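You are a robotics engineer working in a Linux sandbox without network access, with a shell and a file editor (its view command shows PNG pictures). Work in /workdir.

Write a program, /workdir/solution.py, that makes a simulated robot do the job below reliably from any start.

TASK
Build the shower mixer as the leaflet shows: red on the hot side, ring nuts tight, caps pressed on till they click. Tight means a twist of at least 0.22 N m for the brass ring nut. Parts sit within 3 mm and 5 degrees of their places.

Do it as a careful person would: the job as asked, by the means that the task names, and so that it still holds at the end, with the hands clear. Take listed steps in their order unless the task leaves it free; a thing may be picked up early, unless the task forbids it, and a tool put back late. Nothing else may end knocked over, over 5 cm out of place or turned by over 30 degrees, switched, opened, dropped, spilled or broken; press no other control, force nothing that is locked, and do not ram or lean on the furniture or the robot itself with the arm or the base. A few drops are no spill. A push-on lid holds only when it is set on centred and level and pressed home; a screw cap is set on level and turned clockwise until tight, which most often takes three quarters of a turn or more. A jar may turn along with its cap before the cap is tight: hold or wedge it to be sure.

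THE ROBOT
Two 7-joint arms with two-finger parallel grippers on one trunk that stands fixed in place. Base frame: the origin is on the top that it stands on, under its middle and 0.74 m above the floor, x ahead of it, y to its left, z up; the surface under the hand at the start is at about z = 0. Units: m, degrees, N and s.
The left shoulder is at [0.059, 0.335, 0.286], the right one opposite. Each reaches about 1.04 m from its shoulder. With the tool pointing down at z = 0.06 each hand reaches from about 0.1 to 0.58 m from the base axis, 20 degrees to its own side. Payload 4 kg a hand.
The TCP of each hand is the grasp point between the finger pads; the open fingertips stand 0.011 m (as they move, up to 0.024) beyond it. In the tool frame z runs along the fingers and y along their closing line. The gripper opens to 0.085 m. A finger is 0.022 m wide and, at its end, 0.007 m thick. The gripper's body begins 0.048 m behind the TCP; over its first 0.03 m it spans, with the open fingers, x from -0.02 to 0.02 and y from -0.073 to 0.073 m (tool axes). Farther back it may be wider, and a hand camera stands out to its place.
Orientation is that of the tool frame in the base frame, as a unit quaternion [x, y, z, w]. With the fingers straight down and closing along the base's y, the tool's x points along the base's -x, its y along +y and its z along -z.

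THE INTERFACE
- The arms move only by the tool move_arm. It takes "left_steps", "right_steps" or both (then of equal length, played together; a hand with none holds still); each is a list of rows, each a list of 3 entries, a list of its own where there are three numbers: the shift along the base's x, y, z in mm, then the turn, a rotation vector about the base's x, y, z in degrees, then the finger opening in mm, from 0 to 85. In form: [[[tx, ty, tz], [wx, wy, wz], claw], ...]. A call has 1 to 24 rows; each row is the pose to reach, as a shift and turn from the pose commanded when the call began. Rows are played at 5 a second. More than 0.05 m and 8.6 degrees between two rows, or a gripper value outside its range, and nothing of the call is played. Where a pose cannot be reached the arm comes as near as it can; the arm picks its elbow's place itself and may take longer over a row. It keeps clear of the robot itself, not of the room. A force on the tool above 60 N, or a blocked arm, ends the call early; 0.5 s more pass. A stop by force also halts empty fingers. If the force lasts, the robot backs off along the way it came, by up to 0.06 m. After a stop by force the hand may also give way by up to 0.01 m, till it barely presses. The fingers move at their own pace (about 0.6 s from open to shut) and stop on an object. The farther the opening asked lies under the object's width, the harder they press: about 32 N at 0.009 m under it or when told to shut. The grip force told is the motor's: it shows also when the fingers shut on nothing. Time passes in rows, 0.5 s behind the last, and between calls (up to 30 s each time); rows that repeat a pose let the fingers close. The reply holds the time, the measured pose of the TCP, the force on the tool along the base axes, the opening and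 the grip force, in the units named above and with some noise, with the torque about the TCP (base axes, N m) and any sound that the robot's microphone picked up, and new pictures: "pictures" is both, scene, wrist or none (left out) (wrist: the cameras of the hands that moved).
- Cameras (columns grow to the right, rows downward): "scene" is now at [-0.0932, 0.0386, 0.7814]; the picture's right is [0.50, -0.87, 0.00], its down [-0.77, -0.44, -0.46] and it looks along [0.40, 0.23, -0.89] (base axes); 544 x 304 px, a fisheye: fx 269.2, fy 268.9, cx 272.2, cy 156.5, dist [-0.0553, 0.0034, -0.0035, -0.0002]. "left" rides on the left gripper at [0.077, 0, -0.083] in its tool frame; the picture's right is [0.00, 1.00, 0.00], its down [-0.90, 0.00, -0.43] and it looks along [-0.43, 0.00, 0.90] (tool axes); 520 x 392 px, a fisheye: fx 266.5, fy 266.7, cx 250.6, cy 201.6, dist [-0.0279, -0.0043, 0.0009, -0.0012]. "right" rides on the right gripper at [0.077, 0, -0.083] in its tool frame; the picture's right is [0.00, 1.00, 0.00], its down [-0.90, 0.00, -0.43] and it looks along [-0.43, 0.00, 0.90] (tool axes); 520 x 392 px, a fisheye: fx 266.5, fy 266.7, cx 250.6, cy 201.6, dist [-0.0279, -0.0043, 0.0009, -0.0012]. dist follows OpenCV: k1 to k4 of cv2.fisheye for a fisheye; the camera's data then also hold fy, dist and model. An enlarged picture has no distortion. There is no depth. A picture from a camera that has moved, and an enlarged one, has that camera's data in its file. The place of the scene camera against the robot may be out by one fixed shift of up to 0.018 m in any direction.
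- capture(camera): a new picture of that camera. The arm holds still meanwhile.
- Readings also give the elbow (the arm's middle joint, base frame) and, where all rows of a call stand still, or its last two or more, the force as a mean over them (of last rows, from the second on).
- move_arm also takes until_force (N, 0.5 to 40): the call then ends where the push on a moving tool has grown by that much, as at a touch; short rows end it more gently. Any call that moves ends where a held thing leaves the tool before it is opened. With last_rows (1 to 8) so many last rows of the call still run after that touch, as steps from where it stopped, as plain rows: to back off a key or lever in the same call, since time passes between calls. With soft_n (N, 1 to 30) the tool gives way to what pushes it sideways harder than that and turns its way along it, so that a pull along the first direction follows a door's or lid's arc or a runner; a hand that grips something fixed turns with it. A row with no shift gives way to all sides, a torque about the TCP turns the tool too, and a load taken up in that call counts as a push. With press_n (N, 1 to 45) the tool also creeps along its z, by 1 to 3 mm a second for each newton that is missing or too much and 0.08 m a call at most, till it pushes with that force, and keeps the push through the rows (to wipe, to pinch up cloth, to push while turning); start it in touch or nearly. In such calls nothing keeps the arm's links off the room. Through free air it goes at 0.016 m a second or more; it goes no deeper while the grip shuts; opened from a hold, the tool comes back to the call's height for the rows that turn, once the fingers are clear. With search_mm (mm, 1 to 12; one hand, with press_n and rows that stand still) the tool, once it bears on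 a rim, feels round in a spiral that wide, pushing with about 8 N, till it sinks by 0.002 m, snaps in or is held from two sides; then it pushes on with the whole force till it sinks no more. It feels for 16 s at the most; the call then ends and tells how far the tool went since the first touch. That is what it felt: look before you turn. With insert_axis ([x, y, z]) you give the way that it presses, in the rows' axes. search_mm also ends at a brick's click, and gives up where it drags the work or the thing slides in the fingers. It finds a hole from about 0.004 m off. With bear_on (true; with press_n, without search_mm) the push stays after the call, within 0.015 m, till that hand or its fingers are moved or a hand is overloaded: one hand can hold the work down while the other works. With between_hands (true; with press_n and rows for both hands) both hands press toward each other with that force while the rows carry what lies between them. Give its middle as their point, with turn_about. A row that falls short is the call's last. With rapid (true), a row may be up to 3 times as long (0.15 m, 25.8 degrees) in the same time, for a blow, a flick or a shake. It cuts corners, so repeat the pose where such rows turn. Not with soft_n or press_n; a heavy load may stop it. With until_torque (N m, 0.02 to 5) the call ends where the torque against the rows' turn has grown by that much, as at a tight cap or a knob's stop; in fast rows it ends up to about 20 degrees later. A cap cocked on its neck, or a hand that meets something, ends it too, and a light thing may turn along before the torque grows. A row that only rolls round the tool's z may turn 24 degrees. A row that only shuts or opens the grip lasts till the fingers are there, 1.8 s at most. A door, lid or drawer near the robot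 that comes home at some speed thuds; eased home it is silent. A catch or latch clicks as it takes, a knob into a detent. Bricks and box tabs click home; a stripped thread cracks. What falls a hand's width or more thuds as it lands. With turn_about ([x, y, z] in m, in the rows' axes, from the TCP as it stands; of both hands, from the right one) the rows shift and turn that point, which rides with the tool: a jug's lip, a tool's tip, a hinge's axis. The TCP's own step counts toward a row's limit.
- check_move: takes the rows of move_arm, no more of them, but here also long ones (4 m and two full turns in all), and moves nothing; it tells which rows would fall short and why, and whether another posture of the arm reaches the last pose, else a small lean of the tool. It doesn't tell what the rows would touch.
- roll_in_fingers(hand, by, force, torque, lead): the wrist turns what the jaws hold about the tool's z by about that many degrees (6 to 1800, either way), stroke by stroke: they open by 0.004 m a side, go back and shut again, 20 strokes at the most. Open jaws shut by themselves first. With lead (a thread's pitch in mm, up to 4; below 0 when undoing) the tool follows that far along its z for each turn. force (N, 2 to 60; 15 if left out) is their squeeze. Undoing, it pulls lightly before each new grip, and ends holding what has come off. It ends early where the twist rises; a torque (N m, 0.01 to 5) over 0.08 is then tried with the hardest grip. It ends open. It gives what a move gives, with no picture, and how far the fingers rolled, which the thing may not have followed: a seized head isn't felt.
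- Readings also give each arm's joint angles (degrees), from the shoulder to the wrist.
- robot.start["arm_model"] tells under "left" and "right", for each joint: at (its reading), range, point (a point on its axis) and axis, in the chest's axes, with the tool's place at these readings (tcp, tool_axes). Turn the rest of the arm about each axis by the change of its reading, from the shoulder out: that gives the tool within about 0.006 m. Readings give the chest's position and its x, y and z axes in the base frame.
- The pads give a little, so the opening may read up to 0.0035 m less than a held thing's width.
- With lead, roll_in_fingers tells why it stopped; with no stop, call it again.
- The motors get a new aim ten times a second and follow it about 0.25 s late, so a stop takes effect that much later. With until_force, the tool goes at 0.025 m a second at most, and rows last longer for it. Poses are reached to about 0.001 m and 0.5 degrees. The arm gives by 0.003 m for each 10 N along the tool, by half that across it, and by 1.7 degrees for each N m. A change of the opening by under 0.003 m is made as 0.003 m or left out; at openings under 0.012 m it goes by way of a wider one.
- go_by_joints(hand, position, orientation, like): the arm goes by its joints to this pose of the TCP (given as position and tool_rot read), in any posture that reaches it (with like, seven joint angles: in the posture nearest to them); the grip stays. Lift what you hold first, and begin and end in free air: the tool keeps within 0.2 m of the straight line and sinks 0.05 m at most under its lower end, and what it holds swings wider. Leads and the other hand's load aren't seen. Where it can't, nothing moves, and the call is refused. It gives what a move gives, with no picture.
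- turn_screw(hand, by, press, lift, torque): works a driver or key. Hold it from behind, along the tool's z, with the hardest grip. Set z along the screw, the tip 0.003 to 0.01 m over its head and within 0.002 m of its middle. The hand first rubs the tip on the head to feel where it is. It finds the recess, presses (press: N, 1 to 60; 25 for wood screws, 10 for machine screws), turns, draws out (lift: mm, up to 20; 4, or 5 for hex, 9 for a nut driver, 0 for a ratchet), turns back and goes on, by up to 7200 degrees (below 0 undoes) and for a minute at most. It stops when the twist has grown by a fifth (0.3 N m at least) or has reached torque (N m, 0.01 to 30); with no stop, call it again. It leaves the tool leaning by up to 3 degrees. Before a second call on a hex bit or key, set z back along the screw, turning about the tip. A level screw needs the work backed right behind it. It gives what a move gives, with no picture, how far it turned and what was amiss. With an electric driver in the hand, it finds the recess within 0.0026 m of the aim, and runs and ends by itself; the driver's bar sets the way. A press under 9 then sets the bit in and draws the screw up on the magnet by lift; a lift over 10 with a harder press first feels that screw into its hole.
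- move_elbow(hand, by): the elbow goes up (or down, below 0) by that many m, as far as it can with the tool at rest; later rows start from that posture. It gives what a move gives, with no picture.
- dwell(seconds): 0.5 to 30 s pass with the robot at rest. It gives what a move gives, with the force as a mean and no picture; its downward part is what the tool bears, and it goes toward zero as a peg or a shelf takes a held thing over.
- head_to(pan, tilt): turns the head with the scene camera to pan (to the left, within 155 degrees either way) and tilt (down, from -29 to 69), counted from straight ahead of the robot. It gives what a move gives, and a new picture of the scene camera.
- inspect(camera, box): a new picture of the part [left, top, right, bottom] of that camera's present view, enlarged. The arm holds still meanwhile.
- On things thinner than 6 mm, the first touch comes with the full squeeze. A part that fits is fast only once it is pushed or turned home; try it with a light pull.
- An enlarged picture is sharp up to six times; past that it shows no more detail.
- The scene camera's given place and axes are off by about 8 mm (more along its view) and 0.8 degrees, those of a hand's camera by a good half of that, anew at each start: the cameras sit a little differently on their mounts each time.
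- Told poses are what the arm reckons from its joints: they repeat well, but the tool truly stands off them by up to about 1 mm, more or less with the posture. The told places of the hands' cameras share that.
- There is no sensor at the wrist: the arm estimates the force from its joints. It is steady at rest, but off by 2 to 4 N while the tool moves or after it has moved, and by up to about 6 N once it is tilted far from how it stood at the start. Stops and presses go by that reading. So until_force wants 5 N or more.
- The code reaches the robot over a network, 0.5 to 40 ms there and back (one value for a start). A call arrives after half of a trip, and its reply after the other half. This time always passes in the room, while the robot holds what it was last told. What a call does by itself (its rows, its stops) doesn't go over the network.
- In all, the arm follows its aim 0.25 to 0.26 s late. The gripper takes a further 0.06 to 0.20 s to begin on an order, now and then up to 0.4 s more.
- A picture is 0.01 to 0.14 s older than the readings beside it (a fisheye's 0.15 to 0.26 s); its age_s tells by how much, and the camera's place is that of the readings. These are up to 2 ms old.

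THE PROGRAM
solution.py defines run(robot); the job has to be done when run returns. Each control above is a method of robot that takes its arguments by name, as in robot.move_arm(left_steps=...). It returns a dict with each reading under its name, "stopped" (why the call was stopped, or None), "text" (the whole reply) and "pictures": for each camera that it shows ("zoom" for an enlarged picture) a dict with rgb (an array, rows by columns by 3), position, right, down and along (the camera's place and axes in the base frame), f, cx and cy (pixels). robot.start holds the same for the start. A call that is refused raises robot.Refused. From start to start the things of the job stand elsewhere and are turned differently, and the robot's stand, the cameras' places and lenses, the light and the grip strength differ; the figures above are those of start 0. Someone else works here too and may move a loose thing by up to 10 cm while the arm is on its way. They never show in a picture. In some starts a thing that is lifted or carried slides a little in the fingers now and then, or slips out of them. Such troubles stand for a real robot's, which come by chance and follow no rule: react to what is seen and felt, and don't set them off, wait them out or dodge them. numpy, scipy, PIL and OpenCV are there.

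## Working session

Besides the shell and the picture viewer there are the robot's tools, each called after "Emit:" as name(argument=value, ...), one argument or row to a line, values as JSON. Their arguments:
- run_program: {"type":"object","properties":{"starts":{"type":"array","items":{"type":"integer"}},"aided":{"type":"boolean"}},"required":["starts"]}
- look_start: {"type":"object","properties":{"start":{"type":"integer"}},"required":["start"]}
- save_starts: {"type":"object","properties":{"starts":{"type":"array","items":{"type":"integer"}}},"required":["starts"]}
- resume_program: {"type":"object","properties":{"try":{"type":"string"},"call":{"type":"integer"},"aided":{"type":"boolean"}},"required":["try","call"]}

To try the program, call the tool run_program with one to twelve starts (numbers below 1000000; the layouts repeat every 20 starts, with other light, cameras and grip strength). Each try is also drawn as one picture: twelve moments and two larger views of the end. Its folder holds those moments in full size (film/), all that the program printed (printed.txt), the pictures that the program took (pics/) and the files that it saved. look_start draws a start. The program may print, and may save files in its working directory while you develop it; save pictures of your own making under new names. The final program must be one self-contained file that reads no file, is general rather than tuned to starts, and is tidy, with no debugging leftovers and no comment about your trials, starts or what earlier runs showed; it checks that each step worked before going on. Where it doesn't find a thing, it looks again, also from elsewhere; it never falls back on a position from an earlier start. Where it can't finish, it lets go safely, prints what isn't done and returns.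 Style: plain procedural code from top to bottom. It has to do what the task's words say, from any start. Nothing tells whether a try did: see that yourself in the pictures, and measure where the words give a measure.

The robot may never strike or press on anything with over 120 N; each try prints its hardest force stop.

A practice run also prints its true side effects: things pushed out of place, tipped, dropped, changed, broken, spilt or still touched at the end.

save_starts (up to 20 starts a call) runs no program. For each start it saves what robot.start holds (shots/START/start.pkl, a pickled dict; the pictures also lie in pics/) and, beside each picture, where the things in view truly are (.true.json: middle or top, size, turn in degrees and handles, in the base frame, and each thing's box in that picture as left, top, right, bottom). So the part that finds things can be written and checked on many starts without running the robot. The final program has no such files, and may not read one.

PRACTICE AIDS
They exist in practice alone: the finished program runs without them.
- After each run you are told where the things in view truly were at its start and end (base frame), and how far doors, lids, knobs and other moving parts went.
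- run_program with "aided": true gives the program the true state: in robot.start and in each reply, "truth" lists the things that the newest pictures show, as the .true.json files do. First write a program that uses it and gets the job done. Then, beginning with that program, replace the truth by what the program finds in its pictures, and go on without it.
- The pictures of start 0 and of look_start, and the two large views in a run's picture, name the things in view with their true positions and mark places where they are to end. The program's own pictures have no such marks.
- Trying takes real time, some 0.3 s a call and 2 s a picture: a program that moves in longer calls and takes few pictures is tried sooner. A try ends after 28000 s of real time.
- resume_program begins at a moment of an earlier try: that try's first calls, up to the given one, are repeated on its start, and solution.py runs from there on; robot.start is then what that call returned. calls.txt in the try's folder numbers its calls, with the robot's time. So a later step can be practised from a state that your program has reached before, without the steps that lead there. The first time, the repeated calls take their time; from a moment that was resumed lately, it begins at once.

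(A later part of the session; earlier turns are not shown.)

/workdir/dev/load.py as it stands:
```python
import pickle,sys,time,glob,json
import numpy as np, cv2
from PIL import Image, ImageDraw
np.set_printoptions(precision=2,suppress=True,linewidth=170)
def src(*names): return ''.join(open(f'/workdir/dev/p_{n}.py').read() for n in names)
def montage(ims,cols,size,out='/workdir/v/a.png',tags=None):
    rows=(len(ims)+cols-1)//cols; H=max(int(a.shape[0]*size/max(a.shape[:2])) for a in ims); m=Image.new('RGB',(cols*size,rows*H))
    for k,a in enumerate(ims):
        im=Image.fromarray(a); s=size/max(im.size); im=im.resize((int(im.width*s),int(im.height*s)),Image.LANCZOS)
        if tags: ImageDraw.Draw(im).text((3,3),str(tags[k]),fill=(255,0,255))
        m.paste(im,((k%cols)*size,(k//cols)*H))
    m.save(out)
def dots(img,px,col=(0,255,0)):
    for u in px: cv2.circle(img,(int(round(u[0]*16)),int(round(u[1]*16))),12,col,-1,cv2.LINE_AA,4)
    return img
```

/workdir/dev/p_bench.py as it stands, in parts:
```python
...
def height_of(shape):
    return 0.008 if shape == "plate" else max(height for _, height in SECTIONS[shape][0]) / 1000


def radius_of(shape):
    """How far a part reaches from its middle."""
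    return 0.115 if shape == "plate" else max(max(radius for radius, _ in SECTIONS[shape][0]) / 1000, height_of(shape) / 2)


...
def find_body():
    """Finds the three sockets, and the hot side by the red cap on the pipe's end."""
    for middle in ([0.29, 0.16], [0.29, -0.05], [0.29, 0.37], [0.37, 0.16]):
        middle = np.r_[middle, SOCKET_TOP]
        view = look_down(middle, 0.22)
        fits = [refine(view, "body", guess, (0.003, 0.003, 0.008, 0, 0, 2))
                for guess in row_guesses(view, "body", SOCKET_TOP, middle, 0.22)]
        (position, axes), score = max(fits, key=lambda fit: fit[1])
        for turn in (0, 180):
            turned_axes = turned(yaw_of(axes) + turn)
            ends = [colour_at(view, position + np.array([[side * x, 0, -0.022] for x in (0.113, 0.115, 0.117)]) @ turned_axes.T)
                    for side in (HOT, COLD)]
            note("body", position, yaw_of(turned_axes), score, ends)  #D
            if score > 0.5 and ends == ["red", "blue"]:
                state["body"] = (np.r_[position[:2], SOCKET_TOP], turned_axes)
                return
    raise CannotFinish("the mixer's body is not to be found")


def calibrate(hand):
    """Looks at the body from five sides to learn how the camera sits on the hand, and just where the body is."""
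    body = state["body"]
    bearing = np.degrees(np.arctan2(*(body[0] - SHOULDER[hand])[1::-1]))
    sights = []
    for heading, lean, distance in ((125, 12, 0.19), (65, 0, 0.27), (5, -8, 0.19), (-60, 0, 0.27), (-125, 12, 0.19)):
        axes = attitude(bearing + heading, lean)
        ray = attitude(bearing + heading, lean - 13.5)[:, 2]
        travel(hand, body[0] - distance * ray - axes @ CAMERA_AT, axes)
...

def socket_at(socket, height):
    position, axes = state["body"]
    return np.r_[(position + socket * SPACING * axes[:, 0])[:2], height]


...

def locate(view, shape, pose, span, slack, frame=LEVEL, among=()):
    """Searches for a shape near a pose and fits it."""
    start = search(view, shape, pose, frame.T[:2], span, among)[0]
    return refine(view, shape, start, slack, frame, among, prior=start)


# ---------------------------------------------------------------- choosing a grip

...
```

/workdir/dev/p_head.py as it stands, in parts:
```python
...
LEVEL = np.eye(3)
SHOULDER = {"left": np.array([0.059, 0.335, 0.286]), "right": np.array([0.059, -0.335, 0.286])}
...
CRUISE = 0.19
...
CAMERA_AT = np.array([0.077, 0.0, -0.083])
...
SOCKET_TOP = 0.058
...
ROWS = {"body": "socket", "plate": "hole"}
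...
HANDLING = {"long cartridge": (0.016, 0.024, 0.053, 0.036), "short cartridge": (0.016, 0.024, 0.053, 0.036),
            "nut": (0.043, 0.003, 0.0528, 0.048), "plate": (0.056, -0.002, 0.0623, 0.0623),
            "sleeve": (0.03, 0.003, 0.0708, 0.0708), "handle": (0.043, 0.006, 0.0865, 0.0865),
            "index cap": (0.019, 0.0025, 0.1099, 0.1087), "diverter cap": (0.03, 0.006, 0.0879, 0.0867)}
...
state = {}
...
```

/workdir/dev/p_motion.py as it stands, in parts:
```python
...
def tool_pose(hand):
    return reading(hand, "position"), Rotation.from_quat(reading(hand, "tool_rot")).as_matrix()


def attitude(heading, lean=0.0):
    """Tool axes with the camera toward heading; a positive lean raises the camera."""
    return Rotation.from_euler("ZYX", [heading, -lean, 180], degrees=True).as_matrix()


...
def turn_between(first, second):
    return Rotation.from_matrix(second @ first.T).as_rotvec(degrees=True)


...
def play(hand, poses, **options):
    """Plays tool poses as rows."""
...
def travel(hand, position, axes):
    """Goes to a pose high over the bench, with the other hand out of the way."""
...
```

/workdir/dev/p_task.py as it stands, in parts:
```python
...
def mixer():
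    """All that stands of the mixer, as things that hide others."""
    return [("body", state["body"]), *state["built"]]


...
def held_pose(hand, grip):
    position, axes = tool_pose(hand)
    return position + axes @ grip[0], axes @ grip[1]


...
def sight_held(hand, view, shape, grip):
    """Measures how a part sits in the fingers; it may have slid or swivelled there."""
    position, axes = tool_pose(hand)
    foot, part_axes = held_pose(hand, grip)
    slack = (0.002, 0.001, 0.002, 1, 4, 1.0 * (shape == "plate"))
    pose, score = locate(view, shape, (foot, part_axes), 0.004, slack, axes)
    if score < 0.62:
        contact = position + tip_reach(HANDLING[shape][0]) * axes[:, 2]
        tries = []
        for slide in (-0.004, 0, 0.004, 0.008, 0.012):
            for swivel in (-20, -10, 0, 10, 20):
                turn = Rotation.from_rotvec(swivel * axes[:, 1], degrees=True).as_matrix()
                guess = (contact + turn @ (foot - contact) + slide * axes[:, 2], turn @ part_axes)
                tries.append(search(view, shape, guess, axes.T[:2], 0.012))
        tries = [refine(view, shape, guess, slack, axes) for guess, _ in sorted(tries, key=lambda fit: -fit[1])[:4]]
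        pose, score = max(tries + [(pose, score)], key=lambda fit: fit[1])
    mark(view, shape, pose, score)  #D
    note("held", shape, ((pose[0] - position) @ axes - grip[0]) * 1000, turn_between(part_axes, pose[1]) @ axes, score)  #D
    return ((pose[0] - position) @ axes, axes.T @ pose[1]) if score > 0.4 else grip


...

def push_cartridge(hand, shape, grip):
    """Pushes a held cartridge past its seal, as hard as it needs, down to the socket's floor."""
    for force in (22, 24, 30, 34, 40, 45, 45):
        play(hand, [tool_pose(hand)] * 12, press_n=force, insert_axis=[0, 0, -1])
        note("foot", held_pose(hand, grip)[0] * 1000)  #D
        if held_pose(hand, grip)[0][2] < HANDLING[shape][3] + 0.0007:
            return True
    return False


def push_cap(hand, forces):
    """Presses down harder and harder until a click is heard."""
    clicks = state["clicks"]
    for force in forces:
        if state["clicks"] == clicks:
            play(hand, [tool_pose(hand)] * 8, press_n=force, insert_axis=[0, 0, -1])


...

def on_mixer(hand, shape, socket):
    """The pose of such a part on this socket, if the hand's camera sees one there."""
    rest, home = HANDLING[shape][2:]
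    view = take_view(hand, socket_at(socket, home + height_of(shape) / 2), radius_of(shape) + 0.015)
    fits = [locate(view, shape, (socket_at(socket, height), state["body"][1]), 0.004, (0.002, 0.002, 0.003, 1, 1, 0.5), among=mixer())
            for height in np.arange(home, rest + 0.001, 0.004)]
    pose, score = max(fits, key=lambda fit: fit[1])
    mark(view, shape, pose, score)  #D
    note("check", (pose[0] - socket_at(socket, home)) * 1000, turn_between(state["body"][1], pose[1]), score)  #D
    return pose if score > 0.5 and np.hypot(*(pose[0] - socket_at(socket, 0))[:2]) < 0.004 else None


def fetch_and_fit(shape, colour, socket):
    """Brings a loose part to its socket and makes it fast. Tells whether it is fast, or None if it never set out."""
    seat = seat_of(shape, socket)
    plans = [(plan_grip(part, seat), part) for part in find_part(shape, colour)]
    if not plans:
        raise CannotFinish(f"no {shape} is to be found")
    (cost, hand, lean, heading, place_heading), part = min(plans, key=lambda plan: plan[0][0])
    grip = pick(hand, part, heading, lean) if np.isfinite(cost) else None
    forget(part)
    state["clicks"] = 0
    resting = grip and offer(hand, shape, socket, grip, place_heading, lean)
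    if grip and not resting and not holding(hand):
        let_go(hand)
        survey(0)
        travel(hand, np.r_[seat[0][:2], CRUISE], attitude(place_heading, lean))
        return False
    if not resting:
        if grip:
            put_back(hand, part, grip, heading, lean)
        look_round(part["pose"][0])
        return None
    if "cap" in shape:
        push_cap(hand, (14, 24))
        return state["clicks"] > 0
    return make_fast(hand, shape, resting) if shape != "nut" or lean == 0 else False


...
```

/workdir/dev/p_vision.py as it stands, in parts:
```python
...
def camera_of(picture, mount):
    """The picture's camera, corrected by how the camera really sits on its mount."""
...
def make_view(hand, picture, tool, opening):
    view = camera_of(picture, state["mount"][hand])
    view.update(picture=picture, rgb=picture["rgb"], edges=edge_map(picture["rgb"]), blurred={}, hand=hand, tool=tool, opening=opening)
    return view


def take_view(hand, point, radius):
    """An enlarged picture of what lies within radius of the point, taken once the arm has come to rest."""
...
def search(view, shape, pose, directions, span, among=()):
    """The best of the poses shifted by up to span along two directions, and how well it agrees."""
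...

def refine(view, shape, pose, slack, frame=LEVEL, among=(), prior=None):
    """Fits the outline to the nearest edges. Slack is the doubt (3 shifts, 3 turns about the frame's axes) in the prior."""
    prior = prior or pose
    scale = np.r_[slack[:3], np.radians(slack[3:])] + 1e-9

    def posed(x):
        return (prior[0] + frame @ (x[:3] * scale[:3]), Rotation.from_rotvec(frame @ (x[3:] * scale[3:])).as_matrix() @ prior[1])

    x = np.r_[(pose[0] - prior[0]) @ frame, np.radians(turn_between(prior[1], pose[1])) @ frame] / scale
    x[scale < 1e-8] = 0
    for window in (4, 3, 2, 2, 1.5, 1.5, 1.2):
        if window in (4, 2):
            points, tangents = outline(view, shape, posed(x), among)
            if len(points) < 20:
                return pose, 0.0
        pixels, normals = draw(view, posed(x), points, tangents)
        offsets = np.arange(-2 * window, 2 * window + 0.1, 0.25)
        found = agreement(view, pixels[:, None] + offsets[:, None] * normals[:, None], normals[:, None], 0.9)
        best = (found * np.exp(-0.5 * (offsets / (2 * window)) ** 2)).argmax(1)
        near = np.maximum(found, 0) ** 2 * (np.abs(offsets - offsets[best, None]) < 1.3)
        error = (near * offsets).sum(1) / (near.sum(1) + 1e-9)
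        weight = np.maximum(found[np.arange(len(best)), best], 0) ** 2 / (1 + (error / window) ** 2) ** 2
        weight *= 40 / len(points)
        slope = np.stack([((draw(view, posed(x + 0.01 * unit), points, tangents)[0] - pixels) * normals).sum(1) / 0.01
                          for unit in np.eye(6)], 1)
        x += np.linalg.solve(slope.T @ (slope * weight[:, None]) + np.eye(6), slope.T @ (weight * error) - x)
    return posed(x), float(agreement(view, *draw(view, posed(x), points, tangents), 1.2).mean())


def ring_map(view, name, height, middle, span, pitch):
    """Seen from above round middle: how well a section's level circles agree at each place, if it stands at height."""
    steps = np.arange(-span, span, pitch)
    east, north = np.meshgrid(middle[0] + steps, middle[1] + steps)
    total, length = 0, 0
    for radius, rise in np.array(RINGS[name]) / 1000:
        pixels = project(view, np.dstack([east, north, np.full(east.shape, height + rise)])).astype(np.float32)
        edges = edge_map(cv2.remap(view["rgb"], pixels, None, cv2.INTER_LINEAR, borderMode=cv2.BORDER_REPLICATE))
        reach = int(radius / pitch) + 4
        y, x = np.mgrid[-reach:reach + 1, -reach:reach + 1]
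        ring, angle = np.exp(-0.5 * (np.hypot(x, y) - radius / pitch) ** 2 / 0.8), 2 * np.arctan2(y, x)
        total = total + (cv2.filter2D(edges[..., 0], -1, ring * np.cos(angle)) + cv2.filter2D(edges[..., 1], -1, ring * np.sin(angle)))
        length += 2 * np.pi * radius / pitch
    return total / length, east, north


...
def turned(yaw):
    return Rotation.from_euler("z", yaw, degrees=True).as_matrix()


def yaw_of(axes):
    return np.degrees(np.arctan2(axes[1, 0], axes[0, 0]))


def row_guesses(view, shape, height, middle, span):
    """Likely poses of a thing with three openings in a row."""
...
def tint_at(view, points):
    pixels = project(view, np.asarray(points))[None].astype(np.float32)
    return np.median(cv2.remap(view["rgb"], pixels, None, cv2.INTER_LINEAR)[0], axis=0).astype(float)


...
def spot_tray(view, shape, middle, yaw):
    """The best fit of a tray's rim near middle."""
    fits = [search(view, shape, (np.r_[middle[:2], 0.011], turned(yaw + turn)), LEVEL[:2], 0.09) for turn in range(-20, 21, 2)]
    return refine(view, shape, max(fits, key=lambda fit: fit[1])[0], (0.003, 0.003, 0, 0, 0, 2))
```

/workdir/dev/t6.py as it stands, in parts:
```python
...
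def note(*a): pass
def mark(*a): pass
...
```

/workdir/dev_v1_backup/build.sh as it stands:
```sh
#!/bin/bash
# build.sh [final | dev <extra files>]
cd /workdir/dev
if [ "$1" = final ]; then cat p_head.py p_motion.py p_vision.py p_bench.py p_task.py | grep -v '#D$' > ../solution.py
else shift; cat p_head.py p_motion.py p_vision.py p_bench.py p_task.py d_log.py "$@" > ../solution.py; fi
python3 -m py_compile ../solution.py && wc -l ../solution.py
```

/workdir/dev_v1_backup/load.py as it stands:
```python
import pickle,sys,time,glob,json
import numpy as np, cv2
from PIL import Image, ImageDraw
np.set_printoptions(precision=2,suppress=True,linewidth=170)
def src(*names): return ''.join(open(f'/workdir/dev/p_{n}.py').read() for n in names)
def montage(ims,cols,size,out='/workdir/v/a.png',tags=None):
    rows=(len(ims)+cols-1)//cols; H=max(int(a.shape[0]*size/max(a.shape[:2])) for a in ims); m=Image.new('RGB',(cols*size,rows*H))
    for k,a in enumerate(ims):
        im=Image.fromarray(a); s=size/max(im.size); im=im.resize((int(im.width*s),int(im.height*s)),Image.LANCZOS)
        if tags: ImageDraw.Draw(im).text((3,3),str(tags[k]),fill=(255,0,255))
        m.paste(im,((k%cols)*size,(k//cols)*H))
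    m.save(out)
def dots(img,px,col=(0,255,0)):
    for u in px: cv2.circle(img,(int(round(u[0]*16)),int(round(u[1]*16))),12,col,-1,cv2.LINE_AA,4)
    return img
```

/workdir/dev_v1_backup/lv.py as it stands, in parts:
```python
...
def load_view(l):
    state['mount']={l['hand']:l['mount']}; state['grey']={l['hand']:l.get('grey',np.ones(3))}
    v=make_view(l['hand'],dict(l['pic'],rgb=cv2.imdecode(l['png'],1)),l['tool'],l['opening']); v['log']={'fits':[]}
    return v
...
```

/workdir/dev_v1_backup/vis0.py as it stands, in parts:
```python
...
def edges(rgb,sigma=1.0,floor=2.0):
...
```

```bash
cd /workdir/dev && python3 - <<'E'
import re
b=open('p_bench.py').read()
old=b[b.index('def calibrate(hand):'):b.index('def socket_at(')]
new='''def fit_mount(hand, sights):
    """Finds the camera's seat on the hand and the body's pose that best explain the sightings. Gives the misfit."""
    def errors(x):
        found = [x[:3] / 0.008, x[3:6] / 0.009]
        for picture, middle, along in sights:
            camera = camera_of(picture, x[:6])
            found.append((camera["origin"] + camera["axes"] @ middle - np.r_[x[6:8], SOCKET_TOP]) / [4e-4, 4e-4, 8e-4])
            found.append((camera["axes"] @ along - [np.cos(x[8]), np.sin(x[8]), 0]) / 0.003)
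        return np.concatenate(found)

    position, axes = state["body"]
    fit = least_squares(errors, np.r_[np.zeros(6), position[:2], np.radians(yaw_of(axes))], x_scale=0.001, loss="soft_l1")
    note("mount", hand, fit.x[:3] * 1000, np.degrees(fit.x[3:6]), fit.x[6:8] * 1000, np.degrees(fit.x[8]), np.abs(fit.fun).max())  #D
    state["mount"][hand] = fit.x[:6]
    state["body"] = (np.r_[fit.x[6:8], SOCKET_TOP], turned(np.degrees(fit.x[8])))
    return np.sqrt(np.mean(fit.fun ** 2))


def calibrate(hand):
    """Looks at the body from five sides to learn how the camera sits on the hand, and just where the body is."""
    middle = state["body"][0]
    bearing = np.degrees(np.arctan2(*(middle - SHOULDER[hand])[1::-1]))
    views = []
    for heading, lean, distance in ((125, 12, 0.19), (65, 0, 0.27), (5, -8, 0.19), (-60, 0, 0.27), (-125, 12, 0.19)):
        axes = attitude(bearing + heading, lean)
        ray = attitude(bearing + heading, lean - 13.5)[:, 2]
        if travel(hand, middle - distance * ray - axes @ CAMERA_AT, axes):
            views.append((take_view(hand, middle, 0.11), ray))
    for span, depths in ((0.02, (-0.008, 0, 0.008)), (0.003, (0,))):
        sights = []
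        for view, ray in views:
            view.update(camera_of(view["picture"], state["mount"][hand]))
            guesses = [(state["body"][0] + depth * ray, state["body"][1]) for depth in depths]
            (position, axes), score = best_of(locate(view, "body", guess, span, (0.005, 0.005, 0.008, 1, 1, 2)) for guess in guesses)
            note("cal", hand, (position - middle) * 1000, yaw_of(axes), score)  #D
            if score > 0.5:
                sights.append((view["picture"], (position - view["origin"]) @ view["axes"], axes[:, 0] @ view["axes"]))
                grey = tint_at(view, [position + axes @ [x, y, -0.054] for x in (-0.04, -0.03, 0.03, 0.04) for y in (-0.04, 0.04)])
                state["grey"][hand] = grey / grey.mean()
        misfit = fit_mount(hand, sights)
    return len(sights) >= 3 and misfit < 2


'''
b=b.replace(old,new)
old=b[b.index('def locate('):b.index('# ---------------------------------------------------------------- choosing a grip')]
b=b.replace(old,'')
b=b.replace('''        fits = [refine(view, "body", guess, (0.003, 0.003, 0.008, 0, 0, 2))
                for guess in row_guesses(view, "body", SOCKET_TOP, middle, 0.22)]
        (position, axes), score = max(fits, key=lambda fit: fit[1])
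''','''        (position, axes), score = best_of(refine(view, "body", guess, (0.003, 0.003, 0.008, 0, 0, 2))
                                          for guess in row_guesses(view, "body", SOCKET_TOP, middle, 0.22))
''')
open('p_bench.py','w').write(b)

v=open('p_vision.py').read()
v=v.replace('''def ring_map(''','''def best_of(fits):
    return max(fits, key=lambda fit: fit[1])


def locate(view, shape, pose, span, slack, frame=LEVEL, among=()):
    """Searches for a shape near a pose and fits it; a long thing is also tried turned a little either way."""
    turns = np.arange(-3, 4) * slack[5] if shape in ROWS else [0]
    start, _ = best_of(search(view, shape, (pose[0], turned(turn) @ pose[1]), frame.T[:2], span, among) for turn in turns)
    return refine(view, shape, start, slack, frame, among)


def ring_map(''',1)
v=v.replace('''def refine(view, shape, pose, slack, frame=LEVEL, among=(), prior=None):
    """Fits the outline to the nearest edges. Slack is the doubt (3 shifts, 3 turns about the frame's axes) in the prior."""
    prior = prior or pose
    scale = np.r_[slack[:3], np.radians(slack[3:])] + 1e-9

    def posed(x):
        return (prior[0] + frame @ (x[:3] * scale[:3]), Rotation.from_rotvec(frame @ (x[3:] * scale[3:])).as_matrix() @ prior[1])

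    x = np.r_[(pose[0] - prior[0]) @ frame, np.radians(turn_between(prior[1], pose[1])) @ frame] / scale
    x[scale < 1e-8] = 0
''','''def refine(view, shape, pose, slack, frame=LEVEL, among=()):
    """Fits the outline to the nearest edges. Slack is the doubt in the pose: 3 shifts, 3 turns about the frame's axes."""
    def posed(x):
        shift, turn = frame @ (x[:3] * slack[:3]), frame @ (x[3:] * slack[3:])
        return pose[0] + shift, Rotation.from_rotvec(turn, degrees=True).as_matrix() @ pose[1]

    x = np.zeros(6)
''')
v=v.replace('''    fits = [search(view, shape, (np.r_[middle[:2], 0.011], turned(yaw + turn)), LEVEL[:2], 0.09) for turn in range(-20, 21, 2)]
    return refine(view, shape, max(fits, key=lambda fit: fit[1])[0], (0.003, 0.003, 0, 0, 0, 2))''','''    pose, _ = best_of(search(view, shape, (np.r_[middle[:2], 0.011], turned(yaw + turn)), LEVEL[:2], 0.09)
                      for turn in range(-20, 21, 2))
    return refine(view, shape, pose, (0.003, 0.003, 0, 0, 0, 2))''')
open('p_vision.py','w').write(v)

t=open('p_task.py').read()
t=t.replace('''        pose, score = max(tries + [(pose, score)], key=lambda fit: fit[1])''','''        pose, score = best_of(tries + [(pose, score)])''')
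old=t[t.index('def push_cartridge('):t.index('def push_cap(')]
t=t.replace(old,'''def push_cartridge(hand, shape, grip):
    """Pushes a held cartridge past its seal, as hard as it needs, until it stands on the socket's floor."""
    before = np.inf
    for force in (22, 24, 30, 34, 40, 45, 45):
        play(hand, [tool_pose(hand)] * 12, press_n=force, insert_axis=[0, 0, -1])
        to_go = held_pose(hand, grip)[0][2] - HANDLING[shape][3]
        note("foot", held_pose(hand, grip)[0] * 1000)  #D
        if to_go < 0.0007 or before - 0.0003 < to_go < 0.004:
            return True
        before = to_go
    return False


''')
old=t[t.index('def on_mixer('):t.index('def fetch_and_fit(')]
t=t.replace(old,'''def on_mixer(hand, shape, socket):
    """The pose of such a part on this socket, if the hand's camera sees one there from any of three sides."""
    rest, home = HANDLING[shape][2:]
    guesses = [(socket_at(socket, height), state["body"][1]) for height in np.arange(home, rest + 0.001, 0.004)]
    for heading in (None, 30, -30):
        if heading is not None:
            travel(hand, socket_at(socket, CRUISE), attitude(heading))
        view = take_view(hand, socket_at(socket, home + height_of(shape) / 2), radius_of(shape) + 0.015)
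        pose, score = best_of(locate(view, shape, guess, 0.004, (0.002, 0.002, 0.003, 1, 1, 1), among=mixer()) for guess in guesses)
        mark(view, shape, pose, score)  #D
        note("check", (pose[0] - socket_at(socket, home)) * 1000, turn_between(state["body"][1], pose[1]), score)  #D
        if score > 0.5 and np.hypot(*(pose[0] - socket_at(socket, 0))[:2]) < 0.004:
            return pose
    return None


''')
open('p_task.py','w').write(t)
E
cd /workdir && dev/build.sh dev && grep -l "leaves\|left the\|slipped\|no longer" runs/*/log.txt; grep -h -B6 -A1 "left the tool\|leaves the\|no longer\|has left" runs/02[03]*/log.txt | cut -c1-260 | head -60
```

```text
1207 ../solution.py
runs/020_start33/log.txt
runs/023_start21/log.txt
# sight plate [359.9 -171.1 11.81] [-1.168 -0.1137 -0.6409] 0.823
201 move l t615.5 p[360.0 -171.3 49.4] hd-92.3 ln-0.2 rl0.3 F[-0.2 -3.1 1.0] T[0.45 0.21 0.03] w66.0 g0.1 j[50 54 -19 74 19 55 20] e0.54  
202 view 50
# sight plate [360 -170.7 11.81] [0.09861 0.3729 0.005008] 0.7781
203 move l t617.2 p[360.4 -171.3 29.1] hd-92.1 ln-0.2 rl0.3 F[-0.5 -2.8 2.1] T[0.4 0.1 -0.03] w66.0 g0.0 j[50 55 -18 74 20 53 20] e0.53 {'until_force': 7} 
204 move l t618.4 p[360.2 -171.1 29.6] hd-92.3 ln0.0 rl-0.2 F[-0.6 -2.1 0.4] T[0.34 0.12 -0.04] w56.0 g41.9 j[49 56 -19 74 19 53 20] e0.53  
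205 move l t619.8 p[360.7 -170.7 124.0] hd-92.3 ln-0.0 rl0.0 F[-1.4 -2.3 -0.5] T[0.42 -0.15 -0.08] w44.0 g0.1 j[49 48 -21 70 17 64 22] e0.57  >> stopped in row 5 (left hand): the held thing left the tool
206 move l t622.5 p[259.9 120.3 189.9] hd-89.8 ln-0.1 rl-0.1 F[-1.4 -3.1 0.4] T[0.57 -0.13 -0.02] w44.0 g0.0 j[22 9 -27 123 5 50 38] e0.70  
--
# sight handle [223.2 -89.75 3.904] [-2.424 -0.9471 -0.0955] 0.7665
292 move l t750.8 p[223.6 -89.8 57.9] hd-44.9 ln-0.1 rl0.1 F[0.4 -1.4 2.1] T[0.28 0.12 -0.14] w54.8 g0.0 j[68 38 0 104 0 38 -24] e0.62  
293 view 75
# sight handle [222.6 -89.82 4.047] [-0.6678 -0.06309 0.143] 0.7377
294 move l t752.8 p[222.8 -89.8 32.0] hd-44.9 ln-0.1 rl0.1 F[1.0 -1.4 1.4] T[0.27 0.22 -0.11] w54.8 g0.0 j[69 41 0 105 0 34 -24] e0.60 {'until_force': 7} 
295 move l t754.2 p[222.8 -89.9 32.1] hd-44.9 ln-0.1 rl0.1 F[0.9 -1.5 2.0] T[0.25 0.23 -0.12] w42.0 g41.6 j[69 41 0 105 0 34 -24] e0.60  
296 move l t755.4 p[222.6 -89.2 125.7] hd-44.9 ln-0.0 rl0.1 F[-0.7 -2.2 0.2] T[0.24 -0.03 -0.08] w30.8 g0.0 j[68 31 0 101 0 48 -24] e0.65  >> stopped in row 5 (left hand): the held thing left the tool
297 move l t757.4 p[292.0 69.6 190.0] hd-52.3 ln-0.1 rl-0.1 F[-0.7 -4.2 0.3] T[0.63 0.0 -0.05] w30.8 g0.0 j[47 14 -1 114 0 52 4] e0.69  
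--
# sight long cartridge [410.1 360.7 0.09291] [-0.7263 -0.5965 0.09291] 0.8054
44 move l t115.1 p[409.7 360.5 114.5] hd157.5 ln0.4 rl-0.0 F[0.9 -1.7 0.2] T[0.17 0.14 0.1] w25.6 g0.1 j[-5 23 0 120 0 38 -152] e0.67  
45 view 15
# sight long cartridge [410.4 360.7 0.3404] [0.3139 0.005849 0.2475] 0.764
46 move l t118.9 p[410.4 360.7 48.8] hd157.5 ln0.2 rl0.0 F[2.7 -0.8 0.4] T[0.14 0.41 0.02] w25.6 g0.1 j[-4 32 1 124 -1 25 -151] e0.64 {'until_force': 7} 
47 move l t120.0 p[410.3 360.3 48.7] hd157.4 ln-0.2 rl0.1 F[1.9 -0.2 0.1] T[0.01 0.36 0.04] w16.0 g42.1 j[-5 32 1 124 -1 24 -151] e0.64  
48 move l t121.3 p[410.7 360.1 155.3] hd157.4 ln-0.4 rl0.0 F[1.2 -1.9 -0.8] T[0.28 0.22 -0.08] w3.6 g0.0 j[-5 18 0 117 0 45 -152] e0.69  >> stopped in row 5 (left hand): the held thing left the tool
49 go_b l t129.7 p[309.4 193.7 190.1] hd-29.5 ln-0.1 rl-0.0 F[-0.3 0.2 -0.2] T[0.03 -0.04 0.16] w3.6 g0.0 j[26 6 -2 124 0 50 1] e0.70  
```

```bash
cd /workdir && cat > dev/t7.py <<'E'
import sys; sys.path.insert(0,'/workdir/dev')
from lv import *
def note(*a): print('#',*a)
def mark(*a): pass
exec(src('bench','task'))
V=pickle.load(open('/workdir/runs/025_start25/log.pkl','rb'))['views']
state['body']=(np.array([0.3176,0.1181,SOCKET_TOP]),turned(89.5))
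it=iter(V[1:11])
state['mount']={h:np.zeros(6) for h in SHOULDER}; state['grey']={}
def travel(*a): return True
def take_view(hand,p,r):
    l=next(it); return make_view(hand,dict(l['pic'],rgb=cv2.imdecode(l['png'],1)),l['tool'],l['opening'])
for h in ('right','left'):
    t=time.time(); print(calibrate(h),time.time()-t)
v=load_view(V[55]); t=time.time()
print(locate(v,'plate',(np.array([0.311,0.119,0.0623]),turned(91.5)),0.004,(0.002,0.002,0.003,1,1,1),among=V[55]['built']),time.time()-t)
v=load_view(V[49]); t=time.time()
print(locate(v,'plate',(np.array([0.3533,-0.157,0.0125]),turned(90.5)),0.012,(0.002,0.002,0.0007,0,0,2)),time.time()-t)
E
python3 dev/t7.py
```

```text
# cal right [-6.24  1.98 11.77] 89.92009190302932 0.62957109269008
# cal right [-8.29  2.9  12.37] 90.11810682410534 0.7597849446664116
# cal right [-7.51  3.14  9.2 ] 90.12122356487947 0.5925443214248636
# cal right [-7.04  1.48 12.67] 90.13769884679338 0.7561754780722297
# cal right [-9.09  3.25 11.56] 89.91970937124997 0.6759007601489475
# mount right [-0.46 -3.73 11.15] [ 0.23  0.17 -0.41] [309.51 119.7 ] 90.48903160042221 4.49889492475416
# cal right [-8.18  1.68  1.22] 90.6026965763234 0.7152658327258837
# cal right [-8.18  2.45  0.82] 90.58988779797693 0.7648363650337494
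# cal right [-8.06  2.54  0.93] 90.64721712831968 0.7464741389422571
# cal right [-7.4   1.53  0.8 ] 90.60217870913155 0.7559564987907211
# cal right [-7.91  1.47  1.4 ] 90.60980796760148 0.7676806591319918
# mount right [-0.07 -4.02 12.22] [ 0.13 -0.04  0.01] [309.58 119.94] 90.14326838758691 1.527950763034071
True 5.02146053314209
# cal left [2.42 3.61 9.38] 89.36194838619609 0.7936147188154156
# cal left [6.77 1.03 8.09] 89.46047098586516 0.818961930877546
# cal left [ 5.71 -5.85  7.43] 89.46486297783973 0.7688689524147693
# cal left [-2.   -6.29  8.41] 89.40900489866809 0.8024263041424223
# cal left [-3.84  0.28  9.28] 89.4485659615711 0.7804330650664157
# mount left [-1.46  1.75 10.11] [-0.06  0.05 -0.2 ] [310.16 119.62] 89.63150514073818 1.2639646840545082
# cal left [ 0.46 -0.5   0.05] 89.55104282138622 0.793439555417019
# cal left [ 0.53 -0.16 -0.21] 89.65274848723955 0.8190118795878697
# cal left [ 0.69 -0.45  0.04] 89.6480067155481 0.7690107995758333
# cal left [ 0.57 -0.46  0.11] 89.60331493829496 0.8023387324742705
# cal left [ 0.67 -0.02 -0.12] 89.64777884817738 0.7804638612601922
# mount left [-1.46  1.69 10.13] [-0.07  0.05 -0.19] [310.16 119.61] 89.6147415480642 1.265779941146839
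True 4.892387628555298
((array([0.31, 0.12, 0.06]), array([[ 0.03, -1.  , -0.  ],
       [ 1.  ,  0.03,  0.  ],
       [-0.  , -0.  ,  1.  ]])), 0.6963563157389656) 0.1185293197631836
((array([ 0.35, -0.16,  0.01]), array([[ 0.09, -1.  ,  0.  ],
       [ 1.  ,  0.09,  0.  ],
       [ 0.  ,  0.  ,  1.  ]])), 0.8684679433597476) 0.1046595573425293
```

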